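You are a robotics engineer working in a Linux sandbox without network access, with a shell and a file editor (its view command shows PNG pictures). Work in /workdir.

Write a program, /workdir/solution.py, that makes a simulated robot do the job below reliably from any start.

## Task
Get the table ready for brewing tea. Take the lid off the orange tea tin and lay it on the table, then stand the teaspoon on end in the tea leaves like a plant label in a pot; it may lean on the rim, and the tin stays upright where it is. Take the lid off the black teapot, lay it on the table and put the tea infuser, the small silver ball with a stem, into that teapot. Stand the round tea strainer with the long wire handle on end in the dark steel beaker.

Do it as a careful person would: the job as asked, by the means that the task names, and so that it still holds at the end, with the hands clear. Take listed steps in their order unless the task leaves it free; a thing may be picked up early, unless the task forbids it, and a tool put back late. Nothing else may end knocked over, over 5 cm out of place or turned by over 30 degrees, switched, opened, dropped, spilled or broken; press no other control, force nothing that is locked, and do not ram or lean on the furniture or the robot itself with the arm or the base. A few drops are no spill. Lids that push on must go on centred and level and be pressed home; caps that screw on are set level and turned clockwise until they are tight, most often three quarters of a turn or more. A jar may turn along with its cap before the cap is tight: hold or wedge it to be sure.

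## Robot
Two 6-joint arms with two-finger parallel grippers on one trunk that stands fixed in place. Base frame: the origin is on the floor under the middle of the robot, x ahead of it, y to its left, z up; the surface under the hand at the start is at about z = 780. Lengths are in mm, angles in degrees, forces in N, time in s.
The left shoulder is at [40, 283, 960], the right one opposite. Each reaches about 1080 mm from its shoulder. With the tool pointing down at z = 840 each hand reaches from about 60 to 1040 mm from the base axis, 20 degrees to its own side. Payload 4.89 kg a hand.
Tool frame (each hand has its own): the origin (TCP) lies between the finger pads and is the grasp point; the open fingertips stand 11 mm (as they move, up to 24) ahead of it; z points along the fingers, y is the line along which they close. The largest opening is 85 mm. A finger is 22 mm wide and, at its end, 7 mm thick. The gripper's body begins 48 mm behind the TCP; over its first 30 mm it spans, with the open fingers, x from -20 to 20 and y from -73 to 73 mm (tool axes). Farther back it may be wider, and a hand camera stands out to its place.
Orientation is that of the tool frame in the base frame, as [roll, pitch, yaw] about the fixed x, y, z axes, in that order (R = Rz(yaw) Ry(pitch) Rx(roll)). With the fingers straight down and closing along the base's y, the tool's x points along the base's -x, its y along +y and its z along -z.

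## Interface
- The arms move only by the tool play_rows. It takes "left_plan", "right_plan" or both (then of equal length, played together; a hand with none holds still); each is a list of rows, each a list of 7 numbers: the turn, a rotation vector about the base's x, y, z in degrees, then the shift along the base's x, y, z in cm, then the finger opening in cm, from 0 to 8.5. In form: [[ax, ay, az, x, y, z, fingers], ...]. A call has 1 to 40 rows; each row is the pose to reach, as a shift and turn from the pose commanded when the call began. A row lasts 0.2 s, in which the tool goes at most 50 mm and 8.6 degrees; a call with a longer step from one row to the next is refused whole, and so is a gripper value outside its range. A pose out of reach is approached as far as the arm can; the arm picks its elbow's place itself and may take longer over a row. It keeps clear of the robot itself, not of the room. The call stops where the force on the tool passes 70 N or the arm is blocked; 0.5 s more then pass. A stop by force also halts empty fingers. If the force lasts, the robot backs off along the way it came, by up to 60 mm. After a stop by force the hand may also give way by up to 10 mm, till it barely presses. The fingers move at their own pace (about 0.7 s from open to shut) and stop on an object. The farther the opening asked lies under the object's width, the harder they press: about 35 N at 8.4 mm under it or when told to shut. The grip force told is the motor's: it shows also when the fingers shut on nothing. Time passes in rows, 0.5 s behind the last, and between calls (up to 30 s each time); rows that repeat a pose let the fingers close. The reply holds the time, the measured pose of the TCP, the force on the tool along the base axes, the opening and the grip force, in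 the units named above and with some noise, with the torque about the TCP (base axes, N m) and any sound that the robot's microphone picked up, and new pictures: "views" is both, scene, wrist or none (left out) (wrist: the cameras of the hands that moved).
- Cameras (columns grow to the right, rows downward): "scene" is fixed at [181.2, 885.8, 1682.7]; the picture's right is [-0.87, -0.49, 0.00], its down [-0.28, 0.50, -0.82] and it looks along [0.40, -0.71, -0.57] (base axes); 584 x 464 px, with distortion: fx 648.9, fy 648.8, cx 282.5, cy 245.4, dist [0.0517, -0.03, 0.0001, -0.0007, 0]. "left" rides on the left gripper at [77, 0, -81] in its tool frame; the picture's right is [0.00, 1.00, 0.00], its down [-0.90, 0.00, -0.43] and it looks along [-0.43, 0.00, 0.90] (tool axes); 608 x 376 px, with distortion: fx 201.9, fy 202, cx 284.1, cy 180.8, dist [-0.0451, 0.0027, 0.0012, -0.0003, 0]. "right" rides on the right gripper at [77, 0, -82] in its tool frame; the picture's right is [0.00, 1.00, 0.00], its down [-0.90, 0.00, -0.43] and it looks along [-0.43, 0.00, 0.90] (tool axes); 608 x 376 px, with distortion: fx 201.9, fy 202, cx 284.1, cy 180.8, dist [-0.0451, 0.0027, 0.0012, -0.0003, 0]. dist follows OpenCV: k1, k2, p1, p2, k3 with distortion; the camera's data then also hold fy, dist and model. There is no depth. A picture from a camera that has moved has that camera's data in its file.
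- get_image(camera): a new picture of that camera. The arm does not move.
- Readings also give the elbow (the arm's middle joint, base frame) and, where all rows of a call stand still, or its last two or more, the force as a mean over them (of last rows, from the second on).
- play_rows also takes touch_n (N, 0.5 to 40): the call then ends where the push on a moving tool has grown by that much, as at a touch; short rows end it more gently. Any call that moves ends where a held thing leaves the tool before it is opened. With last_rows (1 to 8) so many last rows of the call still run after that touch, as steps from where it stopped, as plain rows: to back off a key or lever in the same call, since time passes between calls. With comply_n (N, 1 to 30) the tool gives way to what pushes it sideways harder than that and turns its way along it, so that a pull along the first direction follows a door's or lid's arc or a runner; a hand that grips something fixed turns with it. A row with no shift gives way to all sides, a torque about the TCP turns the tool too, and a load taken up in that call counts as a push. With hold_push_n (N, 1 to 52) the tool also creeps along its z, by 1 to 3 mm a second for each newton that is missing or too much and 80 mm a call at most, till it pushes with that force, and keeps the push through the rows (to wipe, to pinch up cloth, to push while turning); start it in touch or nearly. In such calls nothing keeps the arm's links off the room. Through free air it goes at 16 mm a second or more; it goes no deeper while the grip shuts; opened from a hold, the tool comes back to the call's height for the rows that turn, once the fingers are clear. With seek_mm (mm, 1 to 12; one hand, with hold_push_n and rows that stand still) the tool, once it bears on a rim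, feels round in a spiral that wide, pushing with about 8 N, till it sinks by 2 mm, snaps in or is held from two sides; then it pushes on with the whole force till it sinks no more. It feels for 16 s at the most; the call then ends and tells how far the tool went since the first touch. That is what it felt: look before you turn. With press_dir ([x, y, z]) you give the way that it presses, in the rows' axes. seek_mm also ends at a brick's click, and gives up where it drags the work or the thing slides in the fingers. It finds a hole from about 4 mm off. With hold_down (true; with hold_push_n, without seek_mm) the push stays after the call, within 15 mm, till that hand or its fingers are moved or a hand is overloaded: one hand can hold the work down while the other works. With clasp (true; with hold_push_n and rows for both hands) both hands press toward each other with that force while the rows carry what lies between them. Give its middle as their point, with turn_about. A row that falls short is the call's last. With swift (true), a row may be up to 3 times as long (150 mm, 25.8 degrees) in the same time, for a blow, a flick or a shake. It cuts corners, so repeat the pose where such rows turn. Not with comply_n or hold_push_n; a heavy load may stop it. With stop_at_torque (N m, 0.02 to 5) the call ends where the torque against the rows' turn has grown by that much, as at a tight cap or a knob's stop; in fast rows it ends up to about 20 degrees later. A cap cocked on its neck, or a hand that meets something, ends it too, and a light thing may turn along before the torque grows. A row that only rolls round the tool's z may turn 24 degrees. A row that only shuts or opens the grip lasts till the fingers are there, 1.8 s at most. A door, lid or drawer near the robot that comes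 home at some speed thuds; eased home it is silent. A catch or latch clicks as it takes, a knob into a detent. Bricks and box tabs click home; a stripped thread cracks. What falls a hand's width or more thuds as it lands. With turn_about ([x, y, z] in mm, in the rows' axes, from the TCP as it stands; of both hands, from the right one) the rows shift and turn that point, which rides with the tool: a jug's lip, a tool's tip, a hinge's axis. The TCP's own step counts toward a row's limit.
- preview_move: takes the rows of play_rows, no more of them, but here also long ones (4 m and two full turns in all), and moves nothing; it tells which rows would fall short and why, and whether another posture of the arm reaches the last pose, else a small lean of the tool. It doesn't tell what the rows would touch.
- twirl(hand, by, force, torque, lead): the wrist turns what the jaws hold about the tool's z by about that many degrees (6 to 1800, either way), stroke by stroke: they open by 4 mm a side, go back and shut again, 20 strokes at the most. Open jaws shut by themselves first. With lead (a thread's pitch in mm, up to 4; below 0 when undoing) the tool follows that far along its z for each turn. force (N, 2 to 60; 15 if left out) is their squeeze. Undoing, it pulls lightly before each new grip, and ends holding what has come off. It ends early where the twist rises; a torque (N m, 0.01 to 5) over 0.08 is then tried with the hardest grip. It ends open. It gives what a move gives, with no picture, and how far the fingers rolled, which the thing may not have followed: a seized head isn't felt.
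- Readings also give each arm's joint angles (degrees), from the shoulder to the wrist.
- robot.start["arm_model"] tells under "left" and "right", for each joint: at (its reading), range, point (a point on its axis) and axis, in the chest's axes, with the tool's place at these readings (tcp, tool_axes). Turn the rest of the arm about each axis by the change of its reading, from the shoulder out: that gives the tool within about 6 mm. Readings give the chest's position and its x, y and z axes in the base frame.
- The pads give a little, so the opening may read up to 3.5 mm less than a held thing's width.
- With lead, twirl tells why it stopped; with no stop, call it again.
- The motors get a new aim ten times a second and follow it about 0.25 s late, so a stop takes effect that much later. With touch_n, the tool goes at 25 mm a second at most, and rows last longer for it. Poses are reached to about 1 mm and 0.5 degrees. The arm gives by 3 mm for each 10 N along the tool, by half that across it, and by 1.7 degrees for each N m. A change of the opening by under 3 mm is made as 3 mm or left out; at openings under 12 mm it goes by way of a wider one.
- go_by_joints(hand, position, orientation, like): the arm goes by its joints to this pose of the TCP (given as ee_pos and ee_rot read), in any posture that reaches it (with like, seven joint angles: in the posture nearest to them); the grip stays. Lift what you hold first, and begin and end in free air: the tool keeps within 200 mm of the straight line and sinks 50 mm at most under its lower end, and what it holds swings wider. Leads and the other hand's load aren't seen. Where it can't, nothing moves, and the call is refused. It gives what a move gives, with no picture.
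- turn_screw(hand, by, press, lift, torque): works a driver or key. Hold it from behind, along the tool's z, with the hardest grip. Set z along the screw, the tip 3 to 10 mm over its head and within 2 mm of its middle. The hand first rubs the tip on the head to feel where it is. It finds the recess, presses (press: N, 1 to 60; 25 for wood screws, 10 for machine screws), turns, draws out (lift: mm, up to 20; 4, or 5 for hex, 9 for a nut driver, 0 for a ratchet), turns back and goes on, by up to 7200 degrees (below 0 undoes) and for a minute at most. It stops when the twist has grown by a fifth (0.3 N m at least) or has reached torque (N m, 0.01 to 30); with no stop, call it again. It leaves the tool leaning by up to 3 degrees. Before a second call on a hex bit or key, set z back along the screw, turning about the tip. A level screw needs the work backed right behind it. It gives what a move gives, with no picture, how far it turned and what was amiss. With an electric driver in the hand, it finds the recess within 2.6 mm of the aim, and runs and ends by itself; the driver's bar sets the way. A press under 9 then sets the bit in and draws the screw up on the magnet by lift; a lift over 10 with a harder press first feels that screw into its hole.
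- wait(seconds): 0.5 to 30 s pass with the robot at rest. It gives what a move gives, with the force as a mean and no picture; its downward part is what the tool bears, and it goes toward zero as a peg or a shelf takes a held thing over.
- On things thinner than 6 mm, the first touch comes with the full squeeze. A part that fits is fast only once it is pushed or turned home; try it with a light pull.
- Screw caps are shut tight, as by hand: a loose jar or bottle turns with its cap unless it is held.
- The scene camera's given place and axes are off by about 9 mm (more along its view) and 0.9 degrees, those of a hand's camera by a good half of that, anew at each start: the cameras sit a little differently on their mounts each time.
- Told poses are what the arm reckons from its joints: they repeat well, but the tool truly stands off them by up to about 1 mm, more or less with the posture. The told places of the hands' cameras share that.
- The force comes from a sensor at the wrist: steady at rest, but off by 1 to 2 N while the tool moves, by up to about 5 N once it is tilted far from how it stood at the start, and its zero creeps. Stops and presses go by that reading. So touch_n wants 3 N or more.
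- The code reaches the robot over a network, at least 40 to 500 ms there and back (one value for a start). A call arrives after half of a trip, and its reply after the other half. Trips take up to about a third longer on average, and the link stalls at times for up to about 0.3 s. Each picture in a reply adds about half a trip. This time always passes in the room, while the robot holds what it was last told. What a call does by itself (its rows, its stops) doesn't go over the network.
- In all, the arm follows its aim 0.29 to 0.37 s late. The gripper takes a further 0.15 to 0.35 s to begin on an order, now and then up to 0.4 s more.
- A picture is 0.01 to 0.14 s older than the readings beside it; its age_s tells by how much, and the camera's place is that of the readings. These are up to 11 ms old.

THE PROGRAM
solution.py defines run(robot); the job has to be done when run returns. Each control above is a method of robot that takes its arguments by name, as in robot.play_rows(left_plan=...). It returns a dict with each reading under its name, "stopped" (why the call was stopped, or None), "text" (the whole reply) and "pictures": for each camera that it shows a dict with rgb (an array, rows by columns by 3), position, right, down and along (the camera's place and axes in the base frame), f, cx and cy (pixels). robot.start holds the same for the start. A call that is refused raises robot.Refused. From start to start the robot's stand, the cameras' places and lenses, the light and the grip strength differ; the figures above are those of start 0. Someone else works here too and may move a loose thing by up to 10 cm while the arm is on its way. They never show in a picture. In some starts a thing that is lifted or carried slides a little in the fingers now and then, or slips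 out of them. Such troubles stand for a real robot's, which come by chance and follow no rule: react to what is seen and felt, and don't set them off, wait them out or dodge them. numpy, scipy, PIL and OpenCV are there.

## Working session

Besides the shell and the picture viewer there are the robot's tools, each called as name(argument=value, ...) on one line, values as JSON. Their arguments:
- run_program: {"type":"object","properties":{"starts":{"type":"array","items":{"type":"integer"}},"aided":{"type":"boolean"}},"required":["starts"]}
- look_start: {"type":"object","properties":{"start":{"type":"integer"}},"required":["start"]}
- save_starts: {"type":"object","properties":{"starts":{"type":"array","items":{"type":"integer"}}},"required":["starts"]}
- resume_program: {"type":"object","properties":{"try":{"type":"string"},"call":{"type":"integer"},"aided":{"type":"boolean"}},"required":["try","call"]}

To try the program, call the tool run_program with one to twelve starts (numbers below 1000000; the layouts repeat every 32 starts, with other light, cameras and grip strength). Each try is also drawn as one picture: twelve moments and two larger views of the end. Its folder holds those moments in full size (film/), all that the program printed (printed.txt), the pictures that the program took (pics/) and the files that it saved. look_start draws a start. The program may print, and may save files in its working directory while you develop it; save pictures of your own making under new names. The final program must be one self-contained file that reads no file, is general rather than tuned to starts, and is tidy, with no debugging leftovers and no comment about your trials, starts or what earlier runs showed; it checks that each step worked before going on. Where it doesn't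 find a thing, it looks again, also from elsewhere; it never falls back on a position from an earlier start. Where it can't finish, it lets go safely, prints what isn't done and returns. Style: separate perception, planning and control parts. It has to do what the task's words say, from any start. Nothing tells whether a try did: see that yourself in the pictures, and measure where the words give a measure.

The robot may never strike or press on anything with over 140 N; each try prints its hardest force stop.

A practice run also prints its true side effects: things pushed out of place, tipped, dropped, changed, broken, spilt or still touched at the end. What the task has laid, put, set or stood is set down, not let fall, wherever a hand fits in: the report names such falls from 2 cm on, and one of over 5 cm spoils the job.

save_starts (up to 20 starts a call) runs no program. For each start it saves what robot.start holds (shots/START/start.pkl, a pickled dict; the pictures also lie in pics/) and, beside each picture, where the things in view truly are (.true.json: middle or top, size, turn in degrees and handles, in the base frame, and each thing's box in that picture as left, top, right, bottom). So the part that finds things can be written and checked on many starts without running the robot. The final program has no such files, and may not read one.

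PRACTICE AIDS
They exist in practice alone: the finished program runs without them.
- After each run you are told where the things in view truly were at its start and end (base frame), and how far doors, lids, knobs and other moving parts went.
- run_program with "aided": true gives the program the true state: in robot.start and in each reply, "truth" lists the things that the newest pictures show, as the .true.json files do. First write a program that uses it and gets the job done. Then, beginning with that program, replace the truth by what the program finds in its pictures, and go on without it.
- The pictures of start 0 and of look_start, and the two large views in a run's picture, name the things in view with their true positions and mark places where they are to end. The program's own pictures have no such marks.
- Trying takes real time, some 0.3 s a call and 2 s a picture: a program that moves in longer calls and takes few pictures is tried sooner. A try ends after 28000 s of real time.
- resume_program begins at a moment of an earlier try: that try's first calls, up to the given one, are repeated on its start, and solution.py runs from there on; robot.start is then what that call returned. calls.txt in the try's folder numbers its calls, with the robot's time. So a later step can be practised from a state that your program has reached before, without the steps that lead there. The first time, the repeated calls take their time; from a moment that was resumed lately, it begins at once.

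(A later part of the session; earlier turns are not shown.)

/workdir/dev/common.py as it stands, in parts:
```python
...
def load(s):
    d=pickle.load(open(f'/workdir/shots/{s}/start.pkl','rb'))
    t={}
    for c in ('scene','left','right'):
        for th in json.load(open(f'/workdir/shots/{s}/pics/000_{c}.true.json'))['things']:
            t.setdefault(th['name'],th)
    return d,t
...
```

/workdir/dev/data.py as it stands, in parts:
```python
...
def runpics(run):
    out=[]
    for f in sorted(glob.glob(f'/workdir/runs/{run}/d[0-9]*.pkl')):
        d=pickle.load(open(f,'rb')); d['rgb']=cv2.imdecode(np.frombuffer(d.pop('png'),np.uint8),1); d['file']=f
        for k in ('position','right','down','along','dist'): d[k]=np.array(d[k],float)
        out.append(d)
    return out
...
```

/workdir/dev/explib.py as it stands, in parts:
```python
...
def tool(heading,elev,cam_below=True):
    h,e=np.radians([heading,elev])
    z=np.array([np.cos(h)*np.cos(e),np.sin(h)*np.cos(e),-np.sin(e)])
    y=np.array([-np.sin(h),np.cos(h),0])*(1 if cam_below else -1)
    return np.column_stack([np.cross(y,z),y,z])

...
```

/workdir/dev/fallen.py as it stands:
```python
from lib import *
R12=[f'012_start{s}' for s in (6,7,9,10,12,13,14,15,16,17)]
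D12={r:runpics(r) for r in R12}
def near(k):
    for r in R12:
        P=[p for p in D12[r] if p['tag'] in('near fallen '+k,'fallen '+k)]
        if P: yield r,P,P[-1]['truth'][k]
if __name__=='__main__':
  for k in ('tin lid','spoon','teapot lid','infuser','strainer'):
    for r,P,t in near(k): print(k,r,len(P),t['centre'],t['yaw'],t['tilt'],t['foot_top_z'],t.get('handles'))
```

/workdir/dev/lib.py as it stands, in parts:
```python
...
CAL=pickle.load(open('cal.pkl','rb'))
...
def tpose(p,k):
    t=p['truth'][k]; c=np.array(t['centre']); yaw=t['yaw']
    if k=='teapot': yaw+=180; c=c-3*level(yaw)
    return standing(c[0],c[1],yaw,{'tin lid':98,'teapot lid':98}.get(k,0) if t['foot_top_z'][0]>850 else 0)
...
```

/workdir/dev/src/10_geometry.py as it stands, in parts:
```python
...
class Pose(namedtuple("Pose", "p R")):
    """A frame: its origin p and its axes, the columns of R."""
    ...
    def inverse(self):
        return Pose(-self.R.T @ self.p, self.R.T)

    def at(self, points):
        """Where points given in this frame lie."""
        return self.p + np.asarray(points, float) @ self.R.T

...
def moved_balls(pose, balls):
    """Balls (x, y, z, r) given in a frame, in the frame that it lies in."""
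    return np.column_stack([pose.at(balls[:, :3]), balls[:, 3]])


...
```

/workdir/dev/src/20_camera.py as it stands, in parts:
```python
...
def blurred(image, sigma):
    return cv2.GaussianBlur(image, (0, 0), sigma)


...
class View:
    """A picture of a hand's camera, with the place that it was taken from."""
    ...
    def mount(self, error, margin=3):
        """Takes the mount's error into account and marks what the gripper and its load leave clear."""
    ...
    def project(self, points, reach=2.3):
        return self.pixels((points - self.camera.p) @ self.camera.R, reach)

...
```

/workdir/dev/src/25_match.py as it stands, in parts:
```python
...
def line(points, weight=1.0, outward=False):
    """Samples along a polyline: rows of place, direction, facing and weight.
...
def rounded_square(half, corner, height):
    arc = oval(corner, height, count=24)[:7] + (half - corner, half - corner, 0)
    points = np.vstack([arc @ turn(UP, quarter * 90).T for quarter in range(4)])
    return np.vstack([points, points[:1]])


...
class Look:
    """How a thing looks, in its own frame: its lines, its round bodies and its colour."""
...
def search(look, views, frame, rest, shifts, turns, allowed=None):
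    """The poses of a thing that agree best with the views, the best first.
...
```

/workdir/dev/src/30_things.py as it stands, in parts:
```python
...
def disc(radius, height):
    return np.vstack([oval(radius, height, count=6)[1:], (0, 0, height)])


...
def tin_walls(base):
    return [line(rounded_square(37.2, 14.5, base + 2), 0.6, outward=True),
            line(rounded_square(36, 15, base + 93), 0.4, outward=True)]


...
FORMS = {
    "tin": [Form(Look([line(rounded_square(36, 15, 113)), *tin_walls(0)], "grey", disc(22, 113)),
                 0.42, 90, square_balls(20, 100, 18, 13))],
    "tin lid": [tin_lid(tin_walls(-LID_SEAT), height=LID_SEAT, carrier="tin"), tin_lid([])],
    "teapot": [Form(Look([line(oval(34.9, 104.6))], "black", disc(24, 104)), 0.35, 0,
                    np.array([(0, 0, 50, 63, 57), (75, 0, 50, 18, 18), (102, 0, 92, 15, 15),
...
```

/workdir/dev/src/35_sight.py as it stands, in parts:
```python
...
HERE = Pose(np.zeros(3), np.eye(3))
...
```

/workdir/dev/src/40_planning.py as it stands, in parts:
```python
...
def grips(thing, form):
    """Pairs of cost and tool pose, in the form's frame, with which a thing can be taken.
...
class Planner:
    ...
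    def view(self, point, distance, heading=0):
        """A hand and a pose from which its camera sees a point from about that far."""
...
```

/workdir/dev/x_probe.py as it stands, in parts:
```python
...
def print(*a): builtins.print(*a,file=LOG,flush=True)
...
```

```bash
cd /workdir/dev && cat src/60_job.py; cat wrap.py
```

```text
# =============================================================================
# The job
# =============================================================================

TRIES = 5
AHEAD = standing(700, 0)      # the middle of what both hands reach
SURVEY = ((540, 200, 300, 0, 90), (760, 180, 250, 0, 85), (680, 200, 260, -90, 90), (640, 200, 250, 0, 60),
          (600, 330, 280, 45, 80), (700, 60, 280, -45, 90))   # left hand: x, y, height, heading, slope


class Job:
    """The steps of the job; each goes on from what is seen, so it can be tried again."""

    def __init__(self, robot):
        self.robot = robot
        self.hands = {name: Hand(robot, name) for name in HANDS}
        self.sight = Sight()
        self.places = self.sight.places
        self.plan = Planner(robot.start, self.places, self.hands)
        self.lost = {}        # things that are not where they were, and where to begin to look

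    # ----- moving and looking -----

    def go(self, hand, goal):
        hand.follow(self.plan.path(hand.name, goal))

    def rest(self, hand):
        if offset(hand.pose, resting(hand.name)) > 20:
            self.go(hand, resting(hand.name))

    def use(self, name):
        """A hand, with the other one out of its way."""
        self.rest(self.hands[other_hand(name)])
        return self.hands[name]

    def look(self, hand):
        return self.sight.add(hand, hand.picture())

    def look_at(self, point, distance, heading=0):
        name, pose = self.plan.view(point, distance, heading)
        hand = self.use(name)
        self.go(hand, pose)
        return self.look(hand)

    def survey(self):
        """Looks the table over, learns how the cameras sit, and finds the things."""
        views = {name: [self.sight.add(hand, self.robot.start["pictures"][name])]
                 for name, hand in self.hands.items()}
        for name, side in (("right", -1), ("left", 1)):
            hand = self.use(name)
            for count, (x, y, height, heading, slope) in enumerate(SURVEY, 1):
                self.go(hand, Pose(vec(x, side * y, TABLE + height), aimed(side * heading, slope)))
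                views[name].append(self.look(hand))
                if count >= 4:
                    self.sight.mounts[name], agreeing = calibrate(views[name])
                    if agreeing >= 80:
                        break
        views = views["left"][1:] + views["right"][1:]
        missing = [thing for thing in ("tin lid", "beaker", "strainer", "infuser", "teapot lid", "spoon")
                   if not self.sight.find(thing, views, AHEAD, 480, FORMS[thing][:1])]
        for thing in missing:
            self.hunt(thing, AHEAD, 520)

    def hunt(self, thing, around, radius):
        """Looks for a thing from ever farther round a pose; returns whether two views agree on it."""
        self.places.pop(thing, None)
        points = table_grid(around.p, 220 * (radius // 220), 220).reshape(-1, 3)
        for point in sorted(points, key=lambda point: np.linalg.norm(point - around.p)):
            try:
                views = [self.look_at(point, 270)]
                if self.sight.find(thing, views, Pose(point, around.R), 170):
                    form, pose = self.places[thing]
                    views.append(self.look_at(pose.at(form.look.spots.mean(axis=0)), 190, heading=40))
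                    del self.places[thing]
                    if self.sight.find(thing, views, pose, 60):
                        self.lost.pop(thing, None)
                        return True
            except NoRoom:
                self.places.pop(thing, None)
        return False

    def know(self, thing):
        """Makes sure that a thing's place is known."""
        if thing not in self.places and not self.hunt(thing, self.lost.get(thing, AHEAD), 520):
            raise GiveUp(f"the {thing} is nowhere to be seen")

    def track(self, thing, hand):
        """Measures a thing's place from where a hand is; returns how far it has moved."""
        moved = self.sight.follow(thing, self.look(hand))
        if moved == np.inf:
            self.lost[thing] = self.places[thing].pose
            raise Trouble(f"the {thing} is not where it was")
        return moved

    # ----- taking and letting go -----

    def grip(self, hand, thing, grip):
        """Goes down from over a thing and shuts the fingers on it."""
        grasp = GRASPS[thing]
        hand.release = grasp.opening
        hand.feel((self.places[thing].pose @ grip).shifted(24 * UP), force=4)
        for aside in (0, 2.5, -2.5):
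            if self.track(thing, hand) > 8:
                break
            goal = self.places[thing].pose @ grip
            goal = goal.shifted(aside * goal.R[:, 1])
            low = meets_table(goal, grasp.width)
            hand.feel(goal.shifted((hand.pose.p - goal.p) * UP))
            hand.feel(goal.shifted(-3 * low * UP), force=3 if low else 4)
            if hand.pose.p[2] > goal.p[2] + 3:
                hand.move(goal.shifted(24 * UP))
                continue
            if self.track(thing, hand) > 4:
                break
            if abs(hand.fingers(0) - grasp.width) > 3.5:
                raise Trouble(f"the fingers did not shut on the {thing} as they should")
            form, pose = self.places.pop(thing)
            hand.load = Load(thing, form, hand.pose.inverse() @ pose, hand.pose)
            return
        raise Trouble(f"the fingers did not get round the {thing}")

    def take(self, thing):
        """Picks a thing up; returns the hand that holds it."""
        for _ in range(TRIES):
            self.know(thing)
            name, grip = self.plan.grip(thing)
            hand = self.use(name)
            hand.asked = GRASPS[thing].opening
            self.go(hand, (self.places[thing].pose @ grip).shifted(HOVER * UP))
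            if self.track(thing, hand) <= 8:
                self.grip(hand, thing, grip)
                hand.move(hand.aim.shifted(HOVER * UP))
                return hand
        raise Trouble(f"the {thing} does not stay in one place")

    def let_go(self, hand):
        """Opens a hand and draws it back; returns the pose in which its load was left."""
        left, hand.load = hand.load and hand.pose @ hand.load.held, None
        hand.fingers(hand.release)
        hand.move(hand.aim.backed(60))
        hand.release = None
        return left

    def set_down(self, hand, pose):
        """Lowers a load at a tool pose until it is borne, and lets go; returns the load's pose."""
        self.go(hand, pose.shifted(35 * UP))
        if not hand.feel(pose.shifted(-8 * UP), force=4) or hand.pose.p[2] > pose.p[2] + 14:
            hand.move(pose.shifted(HOVER * UP))
            raise Trouble(f"the {hand.load.thing} met no table where it was to lie")
        return self.let_go(hand)

    def clear(self):
        """After trouble: puts back what is held and takes the hands away, the upper one first."""
        for hand in sorted(self.hands.values(), key=lambda hand: -hand.pose.p[2]):
            if hand.load:
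                thing, form, _, taken_at = hand.load
                hand.release = GRASPS[thing].opening
                left = self.set_down(hand, taken_at)
                self.sight.note(thing, form, standing(*left.p[:2], left.yaw, form.height))
            elif hand.release:
                self.let_go(hand)
            if any(other.release for other in self.hands.values()):
                self.rest(hand)
        for thing in self.lost:
            self.places.pop(thing, None)

    # ----- the steps -----

    def lay(self, hand):
        """Lays the lid that a hand holds on the table, and sees it lie there."""
        thing = hand.load.thing
        left = self.set_down(hand, self.plan.laying(hand.name, self.sight.is_bare))
        self.sight.note(thing, FORMS[thing][-1], standing(*left.p[:2], left.yaw))
        self.track(thing, hand)

    def open_tin(self):
        """One hand holds the tin while the other pulls its lid off and lays it down."""
        self.know("tin lid")
        if not self.places["tin lid"].form.carrier:
            return self.lay(self.take("tin lid"))
        (holding, hold), (pulling, pull) = self.plan.tin_grips()
        holder, puller = self.hands[holding], self.use(pulling)
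        holder.asked = puller.asked = 85.0

        def watched():
            if self.track("tin lid", puller) > 6:
                raise Trouble("the tin has been moved")
            return self.places["tin lid"].pose

        self.go(puller, (self.places["tin lid"].pose @ pull).shifted(HOVER * UP))
        self.go(holder, (watched() @ hold).backed(TIN_APPROACH[0]))
        holder.release = 85
        for distance in TIN_APPROACH[1:]:
            if holder.feel((watched() @ hold).backed(distance), 5, force=5):
                raise Trouble("the hand met something on its way round the tin")
        watched()
        if abs(holder.fingers(0) - TIN_WIDTH) > 3.5:
            raise Trouble("the fingers did not shut on the tin as they should")
        watched()
        self.grip(puller, "tin lid", pull)
        puller.move(puller.aim.shifted(12 * UP), 2)
        puller.move(puller.aim.shifted((HOVER - 12) * UP))
        self.lay(puller)
        self.rest(puller)
        self.let_go(holder)

    def open_teapot(self):
        self.lay(self.take("teapot lid"))

    def enter(self, hand):
        """Brings a load's foot into its vessel's mouth; returns the poses for the rest of the way."""
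        thing, form, held, _ = hand.load
        vessel = STANDS[thing].vessel
        for _ in range(TRIES):
            self.know(vessel)
            self.go(self.use(hand.name), self.plan.standing(hand.name, thing, form, held)[1].before)
            moved = self.sight.follow(vessel, self.look(hand))
            if moved == np.inf:
                self.lost[vessel] = self.places.pop(vessel).pose
            elif moved <= 8:
                way = self.plan.standing(hand.name, thing, form, held)[1]
                hand.release = STANDS[thing].opening
                hand.move(way.over, 20)
                if not hand.feel(way.inside, 5) and self.sight.stays(vessel, self.look(hand)):
                    return way
                hand.move(way.over)
        raise Trouble(f"the {thing} did not find its way into the {vessel}")

    def is_inside(self, thing):
        """Whether two views from above show a thing standing in its vessel."""
        stand, form = STANDS[thing], FORMS[thing][0]
        vessel = self.places[stand.vessel].pose
        views = [self.look_at(vessel.p + 120 * UP, 190, heading) for heading in (-40, 40)]
        R = Rotation.align_vectors([UP], [unit(form.head - form.foot)])[0].as_matrix()
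        return self.sight.stands(thing, form, Pose(vessel.p + stand.floor * UP - R @ form.foot, R), views, 25)

    def stand(self, thing):
        """Stands a thing on end in its vessel, and sees it stand there."""
        vessel = STANDS[thing].vessel
        self.know(vessel)
        if thing in self.lost and not self.hunt(thing, self.lost[thing], 220) and self.is_inside(thing):
            del self.lost[thing]
            return
        hand = self.take(thing)
        form, foot = hand.load.form, hand.load.held.at(hand.load.form.foot)
        way = self.enter(hand)
        on_floor = way.down.at(foot)[2] < TABLE + STANDS[thing].floor + 1
        hand.feel(way.down.shifted(-3 * on_floor * UP))
        if hand.pose.p[2] > way.down.p[2] + 14:
            hand.move(way.over)
            raise Trouble(f"the {thing} does not go down into the {vessel}")
        if form.lean:
            hand.feel(way.leant.shifted(hand.pose.p - way.down.p + 2 * UP), force=4, about=foot)
        left = self.let_go(hand)
        if not (self.sight.stands(thing, form, left, [self.look(hand)]) or self.is_inside(thing)):
            self.lost[thing] = left
            raise Trouble(f"the {thing} is not seen standing in the {vessel}")

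    def attempt(self, step, *things):
        """Tries a step until it has worked; returns whether it has."""
        for _ in range(TRIES):
            try:
                try:
                    self.clear()
                    step(*things)
                    return True
                except Slip:
                    for hand in self.hands.values():
                        if hand.load:
                            self.lost[hand.load.thing], hand.load = hand.pose @ hand.load.held, None
                    self.robot.wait(seconds=2)
                    raise
            except Trouble as trouble:
                print(f"Trouble: {trouble}.")
                if isinstance(trouble, GiveUp):
                    break
        return False

    def withdraw(self):
        for hand in sorted(self.hands.values(), key=lambda hand: -hand.pose.p[2]):
            self.rest(hand)


def run(robot):
    job = Job(robot)
    chains = ((("take the lid off the tin", job.open_tin),
               ("stand the teaspoon in the tin", job.stand, "spoon")),
              (("take the lid off the teapot", job.open_teapot),
               ("put the infuser into the teapot", job.stand, "infuser")),
              (("stand the strainer in the beaker", job.stand, "strainer"),))
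    ready, undone = job.attempt(job.survey), []
    for chain in chains:
        possible = ready
        for words, *step in chain:
            possible = possible and job.attempt(*step)
            if not possible:
                undone.append(words)
    job.attempt(job.withdraw)
    print(f"Not done: {'; '.join(undone)}." if undone else "The table is ready for brewing tea.")


# ---------------- development wrapper (not part of the final program) ----------------
import builtins, pickle, sys, time, random, traceback
LOG = open('log.txt', 'w')
def log(*a): builtins.print(*a, file=LOG, flush=True)
def print(*a): log('PRINT', *a); builtins.print(*a)
np.set_printoptions(suppress=True, precision=1, linewidth=220)
TRUE = {"tin":"tea tin","tin lid":"lid","spoon":"teaspoon","strainer":"tea strainer","beaker":"steel beaker","teapot":"dark teapot","teapot lid":"teapot lid","infuser":"tea infuser"}
class Dev: truth = {}; n = 0; job = None; t = 0; drops = {}
def stack(): return '/'.join(f.name for f in traceback.extract_stack() if f.name in ('survey','hunt','open_tin','take','grip','lay','set_down','let_go','enter','stand','clear','rest','is_inside','withdraw','open_teapot','go','feel','fingers','move'))
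def absorb(reply):
    Dev.t = reply.get('time_s', Dev.t); new = []
    for t in reply.get('truth') or []:
        for k, n in TRUE.items():
            if t['name'] == n and 'centre' in t:
                old = Dev.truth.get(k); Dev.truth[k] = t; new.append(k)
                held = Dev.job and [h for h in Dev.job.hands.values() if h.load and h.load.thing == k]
                if old and not held and np.linalg.norm(np.array(old['centre']) - t['centre']) > 2.5:
                    log(f'   TRUTH {k} {old["centre"]} -> {t["centre"]} yaw {old["yaw"]} -> {t["yaw"]} tilt {t["tilt"]} z {t["foot_top_z"]}')
    return new
class Proxy:
    def __init__(s, r): s.r, s.start, s.Refused = r, r.start, r.Refused; absorb(r.start)
    def wait(s, **k): return s.r.wait(**k)
    def get_image(s, camera):
        r = s.r.get_image(camera=camera); s.seen = absorb(r); return r
    def play_rows(s, **k):
        name = 'left' if 'left_plan' in k else 'right'; h = Dev.job.hands[name]; rows = k[name + '_plan']; forced = None
        if h.load and h.load.thing in Dev.drops and h.asked == 0:
            left = Dev.drops[h.load.thing]
            if left < len(rows):
                del Dev.drops[h.load.thing]; n = max(1, left); k[name + '_plan'] = rows[:n]
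                s.r.play_rows(**k); s.r.play_rows(**{name + '_plan': [[0] * 6 + [min(8.5, h.opening / 10 + 1.3)]] * 4}, views='none')
                k = {name + '_plan': [[0] * 7] * 4, 'views': 'none'}; forced = 'the held thing left the tool'; log('INJECTED DROP', h.load.thing)
            else: Dev.drops[h.load.thing] -= len(rows)
        r = dict(s.r.play_rows(**k)); Dev.t = r['time_s']; r['stopped'] = forced or r['stopped']
        e = np.array(r[name + '_ee_pos']) - h.aim.p - 10 * np.array(rows[-1][3:6])
        log(f"{Dev.t:6.1f} {name[0]} {stack()} n{len(rows)} at {np.array(r[name + '_ee_pos'])} e {e} w {r[name + '_width']} F {np.array(r[name + '_ft_force'])} T {np.array(r[name + '_torque']).round(2).tolist()} {'STOP ' + r['stopped'] if r['stopped'] else ''}")
        return r
_add, _note, _search, _find, _stands, _stays, _cal, _bare = Sight.add, Sight.note, Sight._nearby, Sight.find, Sight.stands, Sight.stays, calibrate, Sight.is_bare
CENTRE = {'spoon': (-47, 0, 7), 'strainer': (-45.5, 0, 24), 'infuser': (0, 0, 55), 'tin lid': (0, 0, 9), 'teapot lid': (0, 0, 18), 'tin': (0, 0, 56), 'beaker': (0, 0, 52), 'teapot': (3, 0, 53)}
def add(s, hand, picture):
    v = _add(s, hand, picture); p = dict(picture)
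    p.update(tag=stack(), hand=hand.name, truth=dict(Dev.truth), mount=s.mounts.get(hand.name), holding=hand.load and hand.load.thing,
             places={k: (FORMS[k].index(f) if False else [g is f for g in FORMS[k]].index(True), q.p, q.R) for k, (f, q) in s.places.items()},
             tool={n: (x.pose.p, x.pose.R, x.opening, x.joints) for n, x in Dev.job.hands.items()})
    p['png'] = cv2.imencode('.png', np.asarray(p.pop('rgb')))[1].tobytes(); pickle.dump(p, open(f'd{Dev.n:03d}.pkl', 'wb'))
    log(f"{Dev.t:6.1f} PIC {Dev.n} {hand.name} {p['tag']}"); Dev.n += 1
    if hand.load and hand.load.thing in Dev.truth and hand.load.thing in getattr(Dev.proxy, 'seen', []):
        k = hand.load.thing; t = Dev.truth[k]
        log('   INHAND', k, hand.pose.inverse().at(t['centre']) - hand.load.held.at(CENTRE[k]), 'tilt', t['tilt'])
    return v
def note(s, thing, form, pose):
    _note(s, thing, form, pose); t = Dev.truth.get(thing); i = [g is form for g in FORMS[thing]].index(True)
    e = '' if not t else f"err {pose.at(CENTRE[thing] if (thing, i) != ('infuser', 1) else (-37.5, 0, 22)) - t['centre']} yaw {t['yaw']}"
    log(f'   note {thing}[{i}] {pose.p} yaw {pose.yaw:.1f} {e}')
def nearby(s, thing, view):
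    m = _search(s, thing, view); log(f'   nearby {thing} fit {m.fit:.2f} off {offset(m.pose, s.places[thing].pose):.1f}'); return m
def find(s, thing, views, around, reach, forms=None):
    t = time.process_time(); ok = _find(s, thing, views, around, reach, forms); f = ''
    if ok: form, q = s.places[thing]; f = round(float(form.look.fit(views, q.p[None], q.R[None])[0]), 2)
    log(f'   find {thing} {ok} {f} reach {reach} cpu {time.process_time() - t:.1f}'); return ok
def stands(s, thing, form, pose, views, *a):
    ok = _stands(s, thing, form, pose, views, *a); f = ''
    if ok: q = s.places[thing].pose; f = round(float(form.top.fit(views, q.p[None], q.R[None])[0]), 2)
    log('   stands', thing, ok, f, Dev.truth.get(thing)); return ok
def calibrate(views):
    e, n = _cal(views); log('   calibrate', e.round(2).tolist(), n); return e, n
def is_bare(s, spot, radius):
    b = _bare(s, spot, radius); log('   bare', spot, b); return b
Sight.add, Sight.note, Sight._nearby, Sight.find, Sight.stands, Sight.is_bare = add, note, nearby, find, stands, is_bare
_init = Job.__init__
def init(s, robot): Dev.job = s; _init(s, robot)
Job.__init__ = init
_run = run
def run(robot):
    Dev.proxy = Proxy(robot); rng = random.Random(float(robot.start['left_ee_pos'][0]))
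    Dev.drops = {k: rng.randint(3, n) for k, n in DROPS.items()}
    try: _run(Dev.proxy)
    except Exception: log(traceback.format_exc()); raise
    for k, t in Dev.truth.items(): log('END', t)
```

View /workdir/start0/pics/000_scene.png

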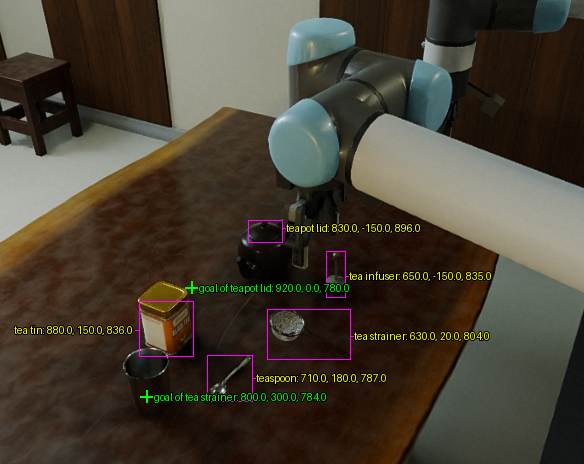

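```bash
cd /workdir/dev && cat pics.py lib.py data.py fn.sh carries.py ed.py; ls /workdir/runs | tail -20; ls
```

```text
import sys,pickle,cv2,numpy as np
run=sys.argv[1]; cols=int(sys.argv[2]); ims=[]
for a in sys.argv[3:]:
    r=run
    if ':' in a: r,a=a.split(':')
    p=pickle.load(open(f'/workdir/runs/{r}/d{int(a):03d}.pkl','rb'))
    im=cv2.imdecode(np.frombuffer(p['png'],np.uint8),1)[...,::-1].copy()
    im=(255*(im/255.)**0.7).astype(np.uint8)
    cv2.putText(im,f"{r[-8:]} {a} {p['tag']}",(5,15),0,0.5,(0,255,255),1); ims.append(im)
while len(ims)%cols: ims.append(np.zeros_like(ims[0]))
cv2.imwrite('z.png',np.vstack([np.hstack(ims[i:i+cols]) for i in range(0,len(ims),cols)]))
from data import *; from common import *; import time,os
for f in sorted(glob.glob('src/[1234]*.py')): exec(open(f).read())
np.set_printoptions(suppress=True,precision=2,linewidth=200)
CAL=pickle.load(open('cal.pkl','rb'))
def mk(p,run=None):
    tp,tR,op,_=p['tool'][p['hand']]; v=View(p,Pose(tp,tR),op)
    run=run or p['file'].split('/')[-2]
    if (run,p['hand']) in CAL: v.mount(CAL[run,p['hand']])
    return v
def tpose(p,k):
    t=p['truth'][k]; c=np.array(t['centre']); yaw=t['yaw']
    if k=='teapot': yaw+=180; c=c-3*level(yaw)
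    return standing(c[0],c[1],yaw,{'tin lid':98,'teapot lid':98}.get(k,0) if t['foot_top_z'][0]>850 else 0)
def vrect(v,T,o,u,w,ur,vr,s=4,g=0.6,grid=10):
    c=dict(position=v.camera.p,right=v.camera.R[:,0],down=v.camera.R[:,1],along=v.camera.R[:,2],f=v.lens[0,0],fy=v.lens[1,1],cx=v.lens[0,2],cy=v.lens[1,2],dist=v.distortion,rgb=(v.rgb*255).astype(np.uint8))
    return rect(c,T.at(o),T.R@np.array(u,float),T.R@np.array(w,float),ur,vr,s,g,grid)
def tag(P,t,h=None,n=0): return [p for p in P if p['tag']==t and (h is None or p['hand']==h)][n]
import pickle,glob,numpy as np,cv2
def runpics(run):
    out=[]
    for f in sorted(glob.glob(f'/workdir/runs/{run}/d[0-9]*.pkl')):
        d=pickle.load(open(f,'rb')); d['rgb']=cv2.imdecode(np.frombuffer(d.pop('png'),np.uint8),1); d['file']=f
        for k in ('position','right','down','along','dist'): d[k]=np.array(d[k],float)
        out.append(d)
    return out
RUNS=['010_start3']+[f'011_start{s}' for s in (1,2,4,5,8,11,19,22)]
def label(im,t):
    im=im.copy(); cv2.putText(im,t,(4,14),0,0.45,(255,255,0),1); return im
f () 
{ 
    awk -v a="$2" -v b="$3" '{ if ($1+0>0) t=$1+0; if (t>=a && t<=b) print }' $1/log.txt | grep -v "PIC\|nearby\|rest/go\|hunt/go" | sed 's/the force on the tool changed.*/touch/; s/; the commanded.*//; s/stopped in row/row/; s/ T \[.*\] / /' | cut -c1-175
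}
import sys,re,glob
for f in sorted(sum([glob.glob(f'/workdir/runs/{a}*/log.txt') for a in sys.argv[1:]],[])):
    print(f.split('/')[-2]); cur=None; last=''
    L=open(f).read().split('\n')
    for i,l in enumerate(L):
        m=re.match(r'\s+note (.*?)\[',l)
        if m: last=m.group(1)
        m=re.match(r'\s*([\d.]+) ([lr]) (\S+) n(\d+) at \[(.*?)\] e \[(.*?)\] w ([\d.]+)',l)
        if 'INHAND' in l and cur: 
            v=re.search(r'\[.*\]',l).group(0)
            if not cur['in'] or max(abs(float(a)-float(b)) for a,b in zip(v[1:-1].split(),cur['in'][-1][1:-1].split()))>2: cur['in'].append(v)
        if not m: continue
        t=float(m.group(1)); tag=m.group(3); w=float(m.group(7))
        if tag.endswith('grip/fingers'):
            cur=dict(t=t,thing=last,w=w,h=m.group(2),z=float(m.group(5).split()[2]),**{'in':[]},calls=0); continue
        if cur and m.group(2)==cur['h']:
            cur['calls']+=1
            if 'set_down/feel' in tag: cur['in'].append('down%+.1f'%(float(m.group(6).split()[2])-8))
            slip='slipped' in L[i+1]
            if slip or tag.endswith('let_go/fingers'):
                print(f"   {cur['thing']:10s} w{cur['w']} t{cur['t']:.0f}+{t-cur['t']:.0f} calls {cur['calls']} {' '.join(cur['in'])}", f"SLIP dz {float(m.group(5).split()[2])-cur['z']:.0f} {tag} w{w} {re.findall(r'in row (.*?) ',l)}/{m.group(4)}" if slip else ''); cur=None
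def sub(path, old, new, count=1):
    path='/workdir/dev/'+path
    s=open(path).read()
    assert s.count(old)>=1, (path, old)
    open(path,'w').write(s.replace(old,new,count))
012_start6
012_start7
012_start9
013_start18
013_start20
013_start21
013_start23
014_start18
014_start20
014_start21
014_start23
015_start18
015_start20
015_start21
015_start23
015_start24
015_start25
016_start1
016_start2
016_start4
build.sh
cal.pkl
carries.py
common.py
data.py
e1.py
e2.py
e3.py
e4.py
e5.py
ed.py
explib.py
fallen.py
fn.sh
kin.py
lib.py
m0.png
m1.png
m2.png
m3.png
mkcal.py
mont.py
o0.txt
o1.txt
old
pics.py
show.py
src
stub_20.py
stub_60.py
stub_drop.py
t_cal.py
t_cover.py
t_fall.py
t_find.py
t_global.py
t_hand.py
t_hand2.py
t_local.py
t_maps.py
t_over.py
t_plan.py
t_pot.py
t_pot2.py
t_tune.py
t_tune2.py
v1.py
v2.py
wrap.py
x_probe.py
z.png
zoom.py
```

```bash
cd /workdir/dev && python pics.py 015_start25 2 25 26 015_start24:24 015_start24:25 015_start20:34 015_start20:35; cat t_over.py; cat mkcal.py; cat t_find.py
```

```text
from lib import *
for tagname,vessel,thing in (('over teapot','teapot','infuser'),('over tin','tin','spoon'),('in tin','tin','spoon'),('over beaker','beaker','strainer')):
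  out=[]
  for r in RUNS:
    for p in runpics(r):
        if p['tag']!=tagname: continue
        tp,tR,op,_=p['tool'][p['hand']]; tool=Pose(tp,tR); T=tpose(p,vessel); row=[]
        f=FORMS[thing][0]; g=min(grips(thing,f),key=lambda c:c[0])[1]
        for carried in ((),moved_balls(tool@g.inverse(),f.balls)):
            v=View(p,tool,op,carried); v.mount(CAL[r,p['hand']]); F=FORMS[vessel][0]
            m=search(F.look,[v],T,HERE,(10,10,0),(0,0,10*bool(F.symmetry)))[0]
            row+=[m.fit,*(m.pose.p-T.p)[:2]]
        out.append(row)
  print(tagname); print(np.array(out))
from lib import *
import sys
for r in sorted(os.path.basename(x) for x in glob.glob('/workdir/runs/'+sys.argv[1]+'*')):
    P=runpics(r)
    for h in HANDS:
        V=[View(p,Pose(*p['tool'][h][:2]),p['tool'][h][2]) for p in P if p['hand']==h and p['tag'].startswith(('survey','start'))]
        CAL[r,h],n=calibrate(V); print(r,h,CAL[r,h],n)
pickle.dump(CAL,open('cal.pkl','wb'))
from fallen import *
import sys
def tplace(t,k):
    c=np.array(t['centre']); yaw=t['yaw']
    if k.startswith('teapot'): 
        yaw+=180
        if k=='teapot': c=c-3*level(yaw)
    if k=='spoon': c=c+47*level(yaw)
    if k=='strainer': c=c+45.5*level(yaw)
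    return standing(c[0],c[1],yaw)
def err(S,k,t):
    form,pose=S.places[k]; e=tplace(t,k).inverse()@pose; s=form.symmetry or 1
    return np.r_[e.p[:2],(e.yaw+s/2)%s-s/2]
def allfits(S,k,V,c,reach):
    return [[(round(m.fit,2),m.pose.p[:2].round()) for m in sorted(S._best(k,f,V,c,reach),key=lambda m:-m.fit)[:2]] for f in FORMS[k]]
if __name__=='__main__':
  for r in (RUNS+R12)[int(sys.argv[1])::2]:
    P=[p for p in (D12[r] if r in D12 else runpics(r)) if p['tag'].startswith('survey')]; V=[mk(p) for p in P]; S=Sight(); out=[]
    for k in ('tin lid','beaker','strainer','infuser','teapot lid','spoon'):
        t=time.time(); ok=S.find(k,V,(700,0),480,FORMS[k][:1])
        if not ok: out.append(f'{k} NOT FOUND'); continue
        form,pose=S.places[k]
        out.append(f"{k[:7]} {err(S,k,P[-1]['truth'][k]).round(1)} {form.look.fit(V,pose.p[None],pose.R[None])[0]:.2f} {time.time()-t:.0f}s")
    print(r,' | '.join(out),flush=True)
```

View /workdir/dev/z.png

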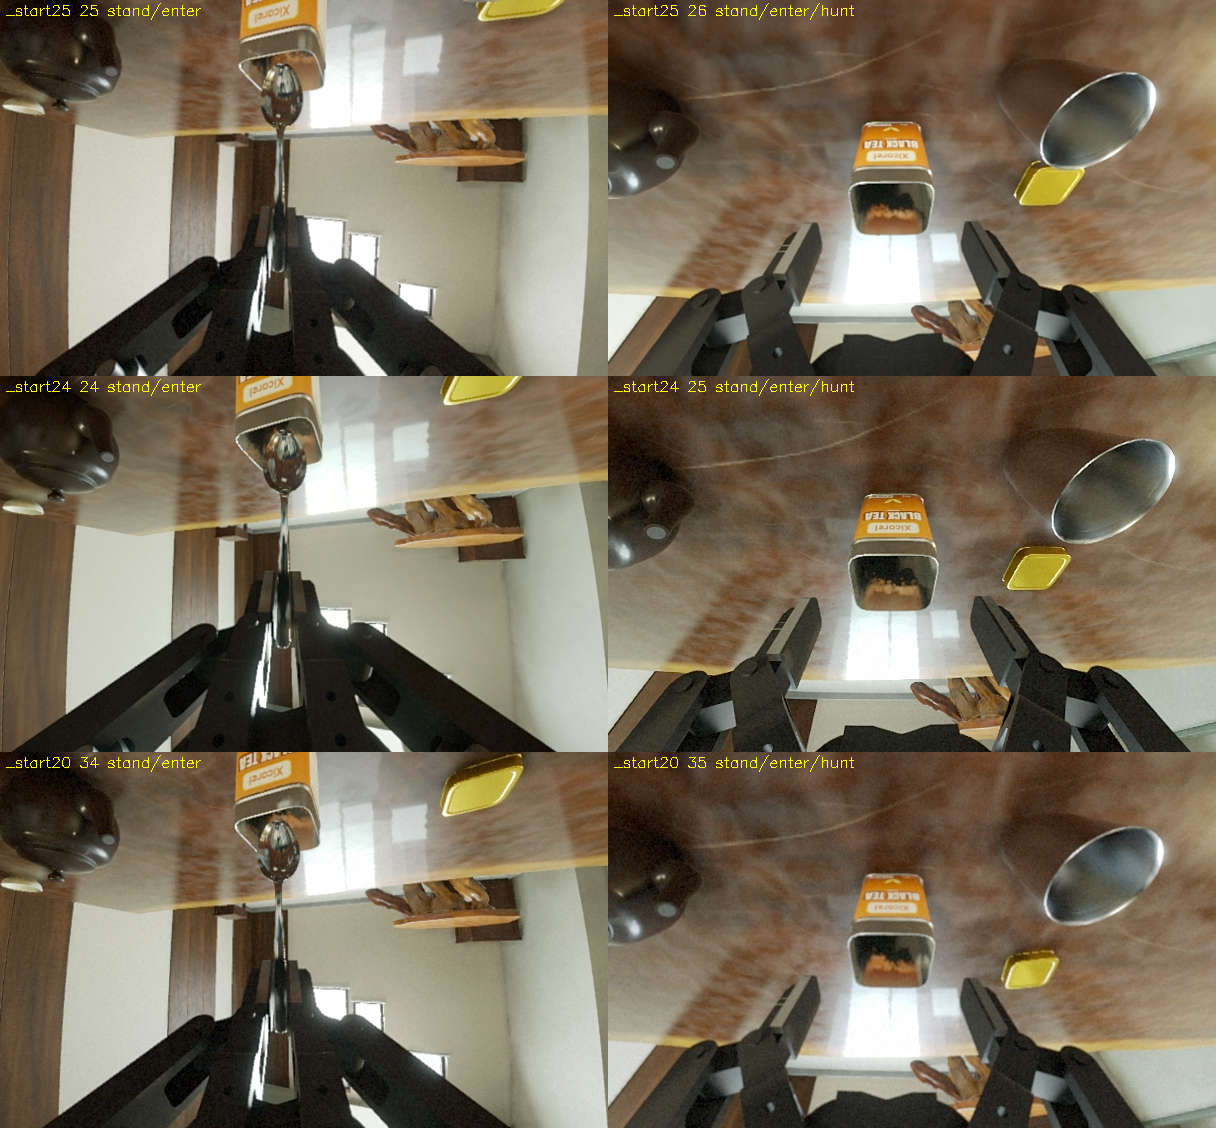

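```bash
cd /workdir/dev && python mkcal.py 015 | cut -c1-100; python - <<'E'
import pickle
C=pickle.load(open('cal.pkl','rb')); print(sorted({k[0] for k in C}))
E
cat t_hand2.py; cat fallen.py | head -40; grep -h "END" ../runs/015_start23/log.txt | cut -c1-300
```

```text
015_start18 left [-0.12  2.33  1.84 -0.27 -0.41 -0.04] 646
015_start18 right [-1.98  0.41  0.36  0.02  0.1   0.14] 719
015_start20 left [3.01 0.54 2.46 0.25 0.06 0.09] 643
015_start20 right [ 2.12 -3.04 -3.48  0.01 -0.24 -0.73] 623
015_start21 left [ 2.65 -2.53  2.06 -0.12 -0.13  0.07] 652
015_start21 right [-6.09 -0.76 -8.55 -0.27  0.19 -1.  ] 748
015_start23 left [ 2.34 -1.28  3.44 -0.71  0.5  -0.5 ] 655
015_start23 right [ 1.36  4.48 -6.22 -0.5   0.36  0.02] 668
015_start24 left [ 1.79  6.92  5.42 -0.65 -0.33  0.63] 624
015_start24 right [-1.44  0.72  4.47 -0.2   0.24  0.36] 592
015_start25 left [ 4.32 -1.15 -4.1  -0.3  -0.13 -0.87] 730
015_start25 right [ 0.46 -0.52 -4.18  0.04  0.49  0.24] 710
['010_start3', '011_start1', '011_start11', '011_start19', '011_start2', '011_start22', '011_start4', '011_start5', '011_start8', '012_start10', '012_start12', '012_start13', '012_start14', '012_start15', '012_start16', '012_start17', '012_start6', '012_start7', '012_start9', '015_start18', '015_start20', '015_start21', '015_start23', '015_start24', '015_start25']
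from t_find import *
def ofit(L,V,T,s=0): return L.fit(V,T.p[None],T.R[None],s)[0]
res={}
for r in RUNS:
    P=runpics(r)
    if not any(p['tag']=='stood strainer' for p in P): continue
    for k,tags in (('spoon',('lifted spoon','over tin','in tin')),('infuser',('lifted infuser','over teapot')),('strainer',('lifted strainer','over beaker'))):
        f=FORMS[k][0]; p=[p for p in P if p['tag']=='at '+k][-1]; v=mk(p); held=v.tool.inverse()@tplace(p['truth'][k],k)
        head=held.at(f.head if k!='spoon' else (-84,0,4)); ax=unit(held.at(f.foot)-head); y=vec(0,1,0); x=np.cross(y,ax); x=unit(x)
        F=Pose(head,np.column_stack([x,np.cross(ax,x),ax]))
        for tg in tags:
            p=tag(P,tg); v=mk(p); row=[]
            for dz,th in ((0,0),(4,10),(-5,-10)):
                G=F@Pose(vec(0,0,dz),turn(y,th))
                m=search(f.look,[v],v.tool@G,F.inverse()@held,(0,0,12),(0,20,0))[0]; new=v.tool.inverse()@m.pose
                e=F.R.T@(new.at(f.foot)-held.at(f.foot))
                row+= [m.fit,ofit(f.look,[v],v.tool@G@F.inverse()@held),e[0],e[2]]
            res.setdefault('held '+tg,[]).append(row)
for k,a in res.items(): print(k); print(np.array(a).round(2))
from lib import *
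R12=[f'012_start{s}' for s in (6,7,9,10,12,13,14,15,16,17)]
D12={r:runpics(r) for r in R12}
def near(k):
    for r in R12:
        P=[p for p in D12[r] if p['tag'] in('near fallen '+k,'fallen '+k)]
        if P: yield r,P,P[-1]['truth'][k]
if __name__=='__main__':
  for k in ('tin lid','spoon','teapot lid','infuser','strainer'):
    for r,P,t in near(k): print(k,r,len(P),t['centre'],t['yaw'],t['tilt'],t['foot_top_z'],t.get('handles'))
END {'name': 'tea strainer', 'centre': [773.0, 287.0, 876.0], 'size': [184.0, 65.0, 47.0], 'yaw': -29.0, 'tilt': 42, 'foot_top_z': [796.0, 956.0], 'handles': [[753.0, 298.0, 842.0]]}
END {'name': 'tea tin', 'centre': [830.0, 149.0, 836.0], 'size': [74.0, 74.0, 113.0], 'yaw': -90.0, 'tilt': 0, 'foot_top_z': [780.0, 893.0]}
END {'name': 'teaspoon', 'centre': [659.0, 138.0, 788.0], 'size': [140.0, 29.0, 14.0], 'yaw': 110.0, 'tilt': 176, 'foot_top_z': [777.0, 799.0], 'handles': [[665.0, 120.0, 789.0]]}
END {'name': 'teapot lid', 'centre': [681.0, -330.0, 798.0], 'size': [77.0, 77.0, 36.0], 'yaw': -95.0, 'tilt': 0, 'foot_top_z': [780.0, 816.0], 'handles': [[681.0, -330.0, 812.0]]}
END {'name': 'tea infuser', 'centre': [780.0, -151.0, 842.0], 'size': [42.0, 42.0, 110.0], 'yaw': -70.0, 'tilt': 0, 'foot_top_z': [787.0, 897.0]}
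END {'name': 'dark teapot', 'centre': [780.0, -147.0, 833.0], 'size': [227.0, 126.0, 107.0], 'yaw': -90.0, 'tilt': 0, 'foot_top_z': [780.0, 887.0], 'handles': [[780.0, -256.0, 841.0]]}
END {'name': 'steel beaker', 'centre': [750.0, 300.0, 833.0], 'size': [77.0, 75.0, 105.0], 'yaw': -90.0, 'tilt': 0, 'foot_top_z': [780.0, 885.0]}
END {'name': 'lid', 'centre': [906.0, 349.0, 789.0], 'size': [82.0, 82.0, 18.0], 'yaw': -146.0, 'tilt': 0, 'foot_top_z': [780.0, 798.0]}
```

```bash
cd /workdir/dev && python mkcal.py 013 >/dev/null; python mkcal.py 014 > /dev/null; cat > t_tin.py <<'E'
from lib import *
import sys
# open tin: fit at the true place and the best false place, for several looks
def verticals(z0,z1,w): return []
rim=line(rounded_square(36,15,113))
def orange(view):
    rgb=blurred(view.rgb,1.0); r,g,b=np.moveaxis(np.log(rgb+.015),2,0); return r
LOOKS={'old':FORMS['tin'][0].look,
 'w0':Look([rim,*tin_walls(0)],'grey',disc(22,113),weight=0),
 'rim':Look([rim],'grey',disc(22,113),weight=0),
 'rim+':Look([rim,line(rounded_square(36.5,15,97),0.5,outward=True),line(rounded_square(37.2,14.5,2),0.5,outward=True)],'grey',disc(22,113),weight=0),
 'rim111':Look([line(rounded_square(35.5,14,112))],'grey',disc(22,113),weight=0),
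}
rows=[]
for r in sorted({k[0] for k in CAL}):
    if not r.startswith(('011_start1','011_start2','013','014','015')): continue
    P=runpics(r); n=0
    for p in P:
        t=p['truth']
        if 'tin lid' not in t or 'tin' not in t or np.linalg.norm(np.array(t['tin lid']['centre'])[:2]-t['tin']['centre'][:2])<70: continue
        if not p['tag'].endswith(('over tin','stand/enter','enter/hunt')): continue
        T=tpose(p,'tin'); tp,tR,op,_=p['tool'][p['hand']]; tool=Pose(tp,tR); carried=()
        if p.get('holding') not in (None,'spoon'): continue
        if p.get('holding') or p['tag']=='over tin':
            f=FORMS['spoon'][0]; g=min(grips('spoon',f),key=lambda c:c[0])[1]; carried=moved_balls(tool@g.inverse(),f.balls)
        v=View(p,tool,op,carried); v.mount(CAL[r,p['hand']])
        u,w=v.project(T.at((0,0,113)))
        if not(40<u<570 and 20<w<300) or np.linalg.norm(v.camera.p-T.at((0,0,113)))>330: continue
        n+=1
        if n>3: break
        out=f"{r} {p['file'][-8:-4]} {p['tag'][-10:]:10s} d{np.linalg.norm(v.camera.p-T.at((0,0,113))):.0f}"
        for k,L in LOOKS.items():
            m=search(L,[v],T,HERE,(10,10,0),(0,0,10))[0]
            ms=search(L,[v],T,HERE,(130,130,0),(0,0,45),lambda pl:np.linalg.norm(pl[:,:2]-T.p[:2],axis=1)>20)
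            e=T.inverse()@m.pose
            out+=f" | {k} {m.fit:.2f} {e.p[0]:+.1f} {e.p[1]:+.1f} f{ms[0].fit:.2f}"
        print(out,flush=True)
E
time python t_tin.py
```

```text
011_start1 d022 over tin   d177 | old 0.46 +0.2 -0.8 f0.27 | w0 0.73 +0.2 -0.5 f0.34 | rim 0.79 +0.0 -0.5 f0.35 | rim+ 0.73 +0.2 -0.5 f0.33 | rim111 0.79 -0.5 +1.2 f0.36
011_start11 d022 over tin   d177 | old 0.54 +1.5 -1.6 f0.28 | w0 0.73 +2.0 -1.8 f0.37 | rim 0.79 +2.0 -1.8 f0.39 | rim+ 0.72 +2.0 -1.8 f0.36 | rim111 0.79 +1.3 -0.2 f0.39
011_start19 d022 over tin   d176 | old 0.59 -0.2 -2.2 f0.29 | w0 0.76 +0.0 -0.2 f0.34 | rim 0.80 +0.0 -0.5 f0.38 | rim+ 0.76 +0.0 +0.0 f0.35 | rim111 0.81 +0.2 +0.5 f0.37
011_start2 d022 over tin   d174 | old 0.52 -1.5 +0.5 f0.32 | w0 0.74 -1.5 +0.5 f0.37 | rim 0.79 -1.0 +0.8 f0.41 | rim+ 0.74 -1.5 +0.5 f0.37 | rim111 0.78 -1.2 +1.8 f0.41
011_start22 d022 over tin   d171 | old 0.56 +0.2 +0.0 f0.35 | w0 0.74 +0.5 +0.0 f0.38 | rim 0.80 +0.2 +0.5 f0.43 | rim+ 0.75 +0.8 +0.2 f0.38 | rim111 0.80 +0.0 +1.2 f0.40
015_start18 d024 tand/enter d227 | old 0.69 -0.8 -2.2 f0.47 | w0 0.79 +0.0 -1.0 f0.51 | rim 0.83 +0.0 -0.8 f0.55 | rim+ 0.79 -0.2 -1.2 f0.48 | rim111 0.83 -1.0 +1.5 f0.54
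015_start18 d025 tand/enter d154 | old 0.74 -0.5 -1.0 f0.45 | w0 0.83 -0.5 -1.0 f0.50 | rim 0.88 -0.2 -1.0 f0.53 | rim+ 0.83 -0.8 -1.5 f0.49 | rim111 0.88 -0.8 +0.5 f0.52
015_start20 d034 tand/enter d225 | old 0.36 +0.3 +3.3 f0.28 | w0 0.72 +0.3 +3.3 f0.46 | rim 0.74 -0.7 +2.8 f0.48 | rim+ 0.73 -0.7 +2.3 f0.43 | rim111 0.74 +0.8 +3.8 f0.47
015_start20 d035 enter/hunt d185 | old 0.46 -2.3 -2.2 f0.33 | w0 0.70 -1.0 +0.2 f0.34 | rim 0.72 -1.0 +0.5 f0.32 | rim+ 0.70 -1.2 -1.0 f0.32 | rim111 0.76 -0.8 +1.5 f0.33
015_start20 d037 enter/hunt d302 | old 0.63 +2.6 +0.2 f0.38 | w0 0.74 +2.1 +0.2 f0.42 | rim 0.76 +2.3 +0.2 f0.54 | rim+ 0.71 +0.8 +0.2 f0.44 | rim111 0.74 +3.8 +0.8 f0.53
015_start21 d026 tand/enter d223 | old 0.40 +1.8 -2.8 f0.38 | w0 0.74 +1.3 +2.0 f0.49 | rim 0.76 +1.3 +1.5 f0.52 | rim+ 0.74 +1.0 +0.5 f0.45 | rim111 0.77 +1.0 +2.1 f0.51
015_start21 d027 tand/enter d149 | old 0.55 +1.3 +0.0 f0.34 | w0 0.80 +0.8 +1.5 f0.47 | rim 0.84 +0.8 +1.0 f0.49 | rim+ 0.80 +0.2 +0.0 f0.47 | rim111 0.85 +0.8 +2.0 f0.46
015_start24 d024 tand/enter d226 | old 0.49 +2.0 -3.3 f0.42 | w0 0.73 -0.5 +0.8 f0.51 | rim 0.75 +0.0 -0.2 f0.54 | rim+ 0.73 -0.2 -1.5 f0.48 | rim111 0.76 -0.2 +1.2 f0.52
015_start24 d025 enter/hunt d179 | old 0.48 -0.2 -1.0 f0.31 | w0 0.76 +0.0 -0.2 f0.33 | rim 0.78 +0.0 +0.0 f0.33 | rim+ 0.76 +0.0 -1.2 f0.31 | rim111 0.80 +0.2 +0.8 f0.36
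015_start24 d027 enter/hunt d273 | old 0.55 -0.8 -1.2 f0.36 | w0 0.70 -0.5 -0.8 f0.41 | rim 0.70 -0.5 -0.8 f0.44 | rim+ 0.68 +0.8 -0.8 f0.40 | rim111 0.72 -1.8 -0.5 f0.44
015_start25 d025 tand/enter d228 | old 0.43 +0.2 +1.2 f0.26 | w0 0.69 +0.2 +1.0 f0.41 | rim 0.71 +0.5 +1.0 f0.44 | rim+ 0.69 -1.2 +1.5 f0.39 | rim111 0.72 +0.3 +3.1 f0.44
015_start25 d026 enter/hunt d187 | old 0.50 +0.0 +1.8 f0.35 | w0 0.78 +0.0 +1.8 f0.36 | rim 0.81 +0.0 +2.5 f0.35 | rim+ 0.79 -0.2 +1.0 f0.34 | rim111 0.83 +0.0 +3.3 f0.36
015_start25 d028 enter/hunt d278 | old 0.60 -3.3 +0.2 f0.31 | w0 0.70 -3.1 +0.8 f0.37 | rim 0.70 -2.6 +1.0 f0.39 | rim+ 0.67 -1.8 +0.5 f0.35 | rim111 0.70 -4.1 +1.5 f0.40
real	0m29.823s
user	0m31.282s
sys	0m0.828s
```

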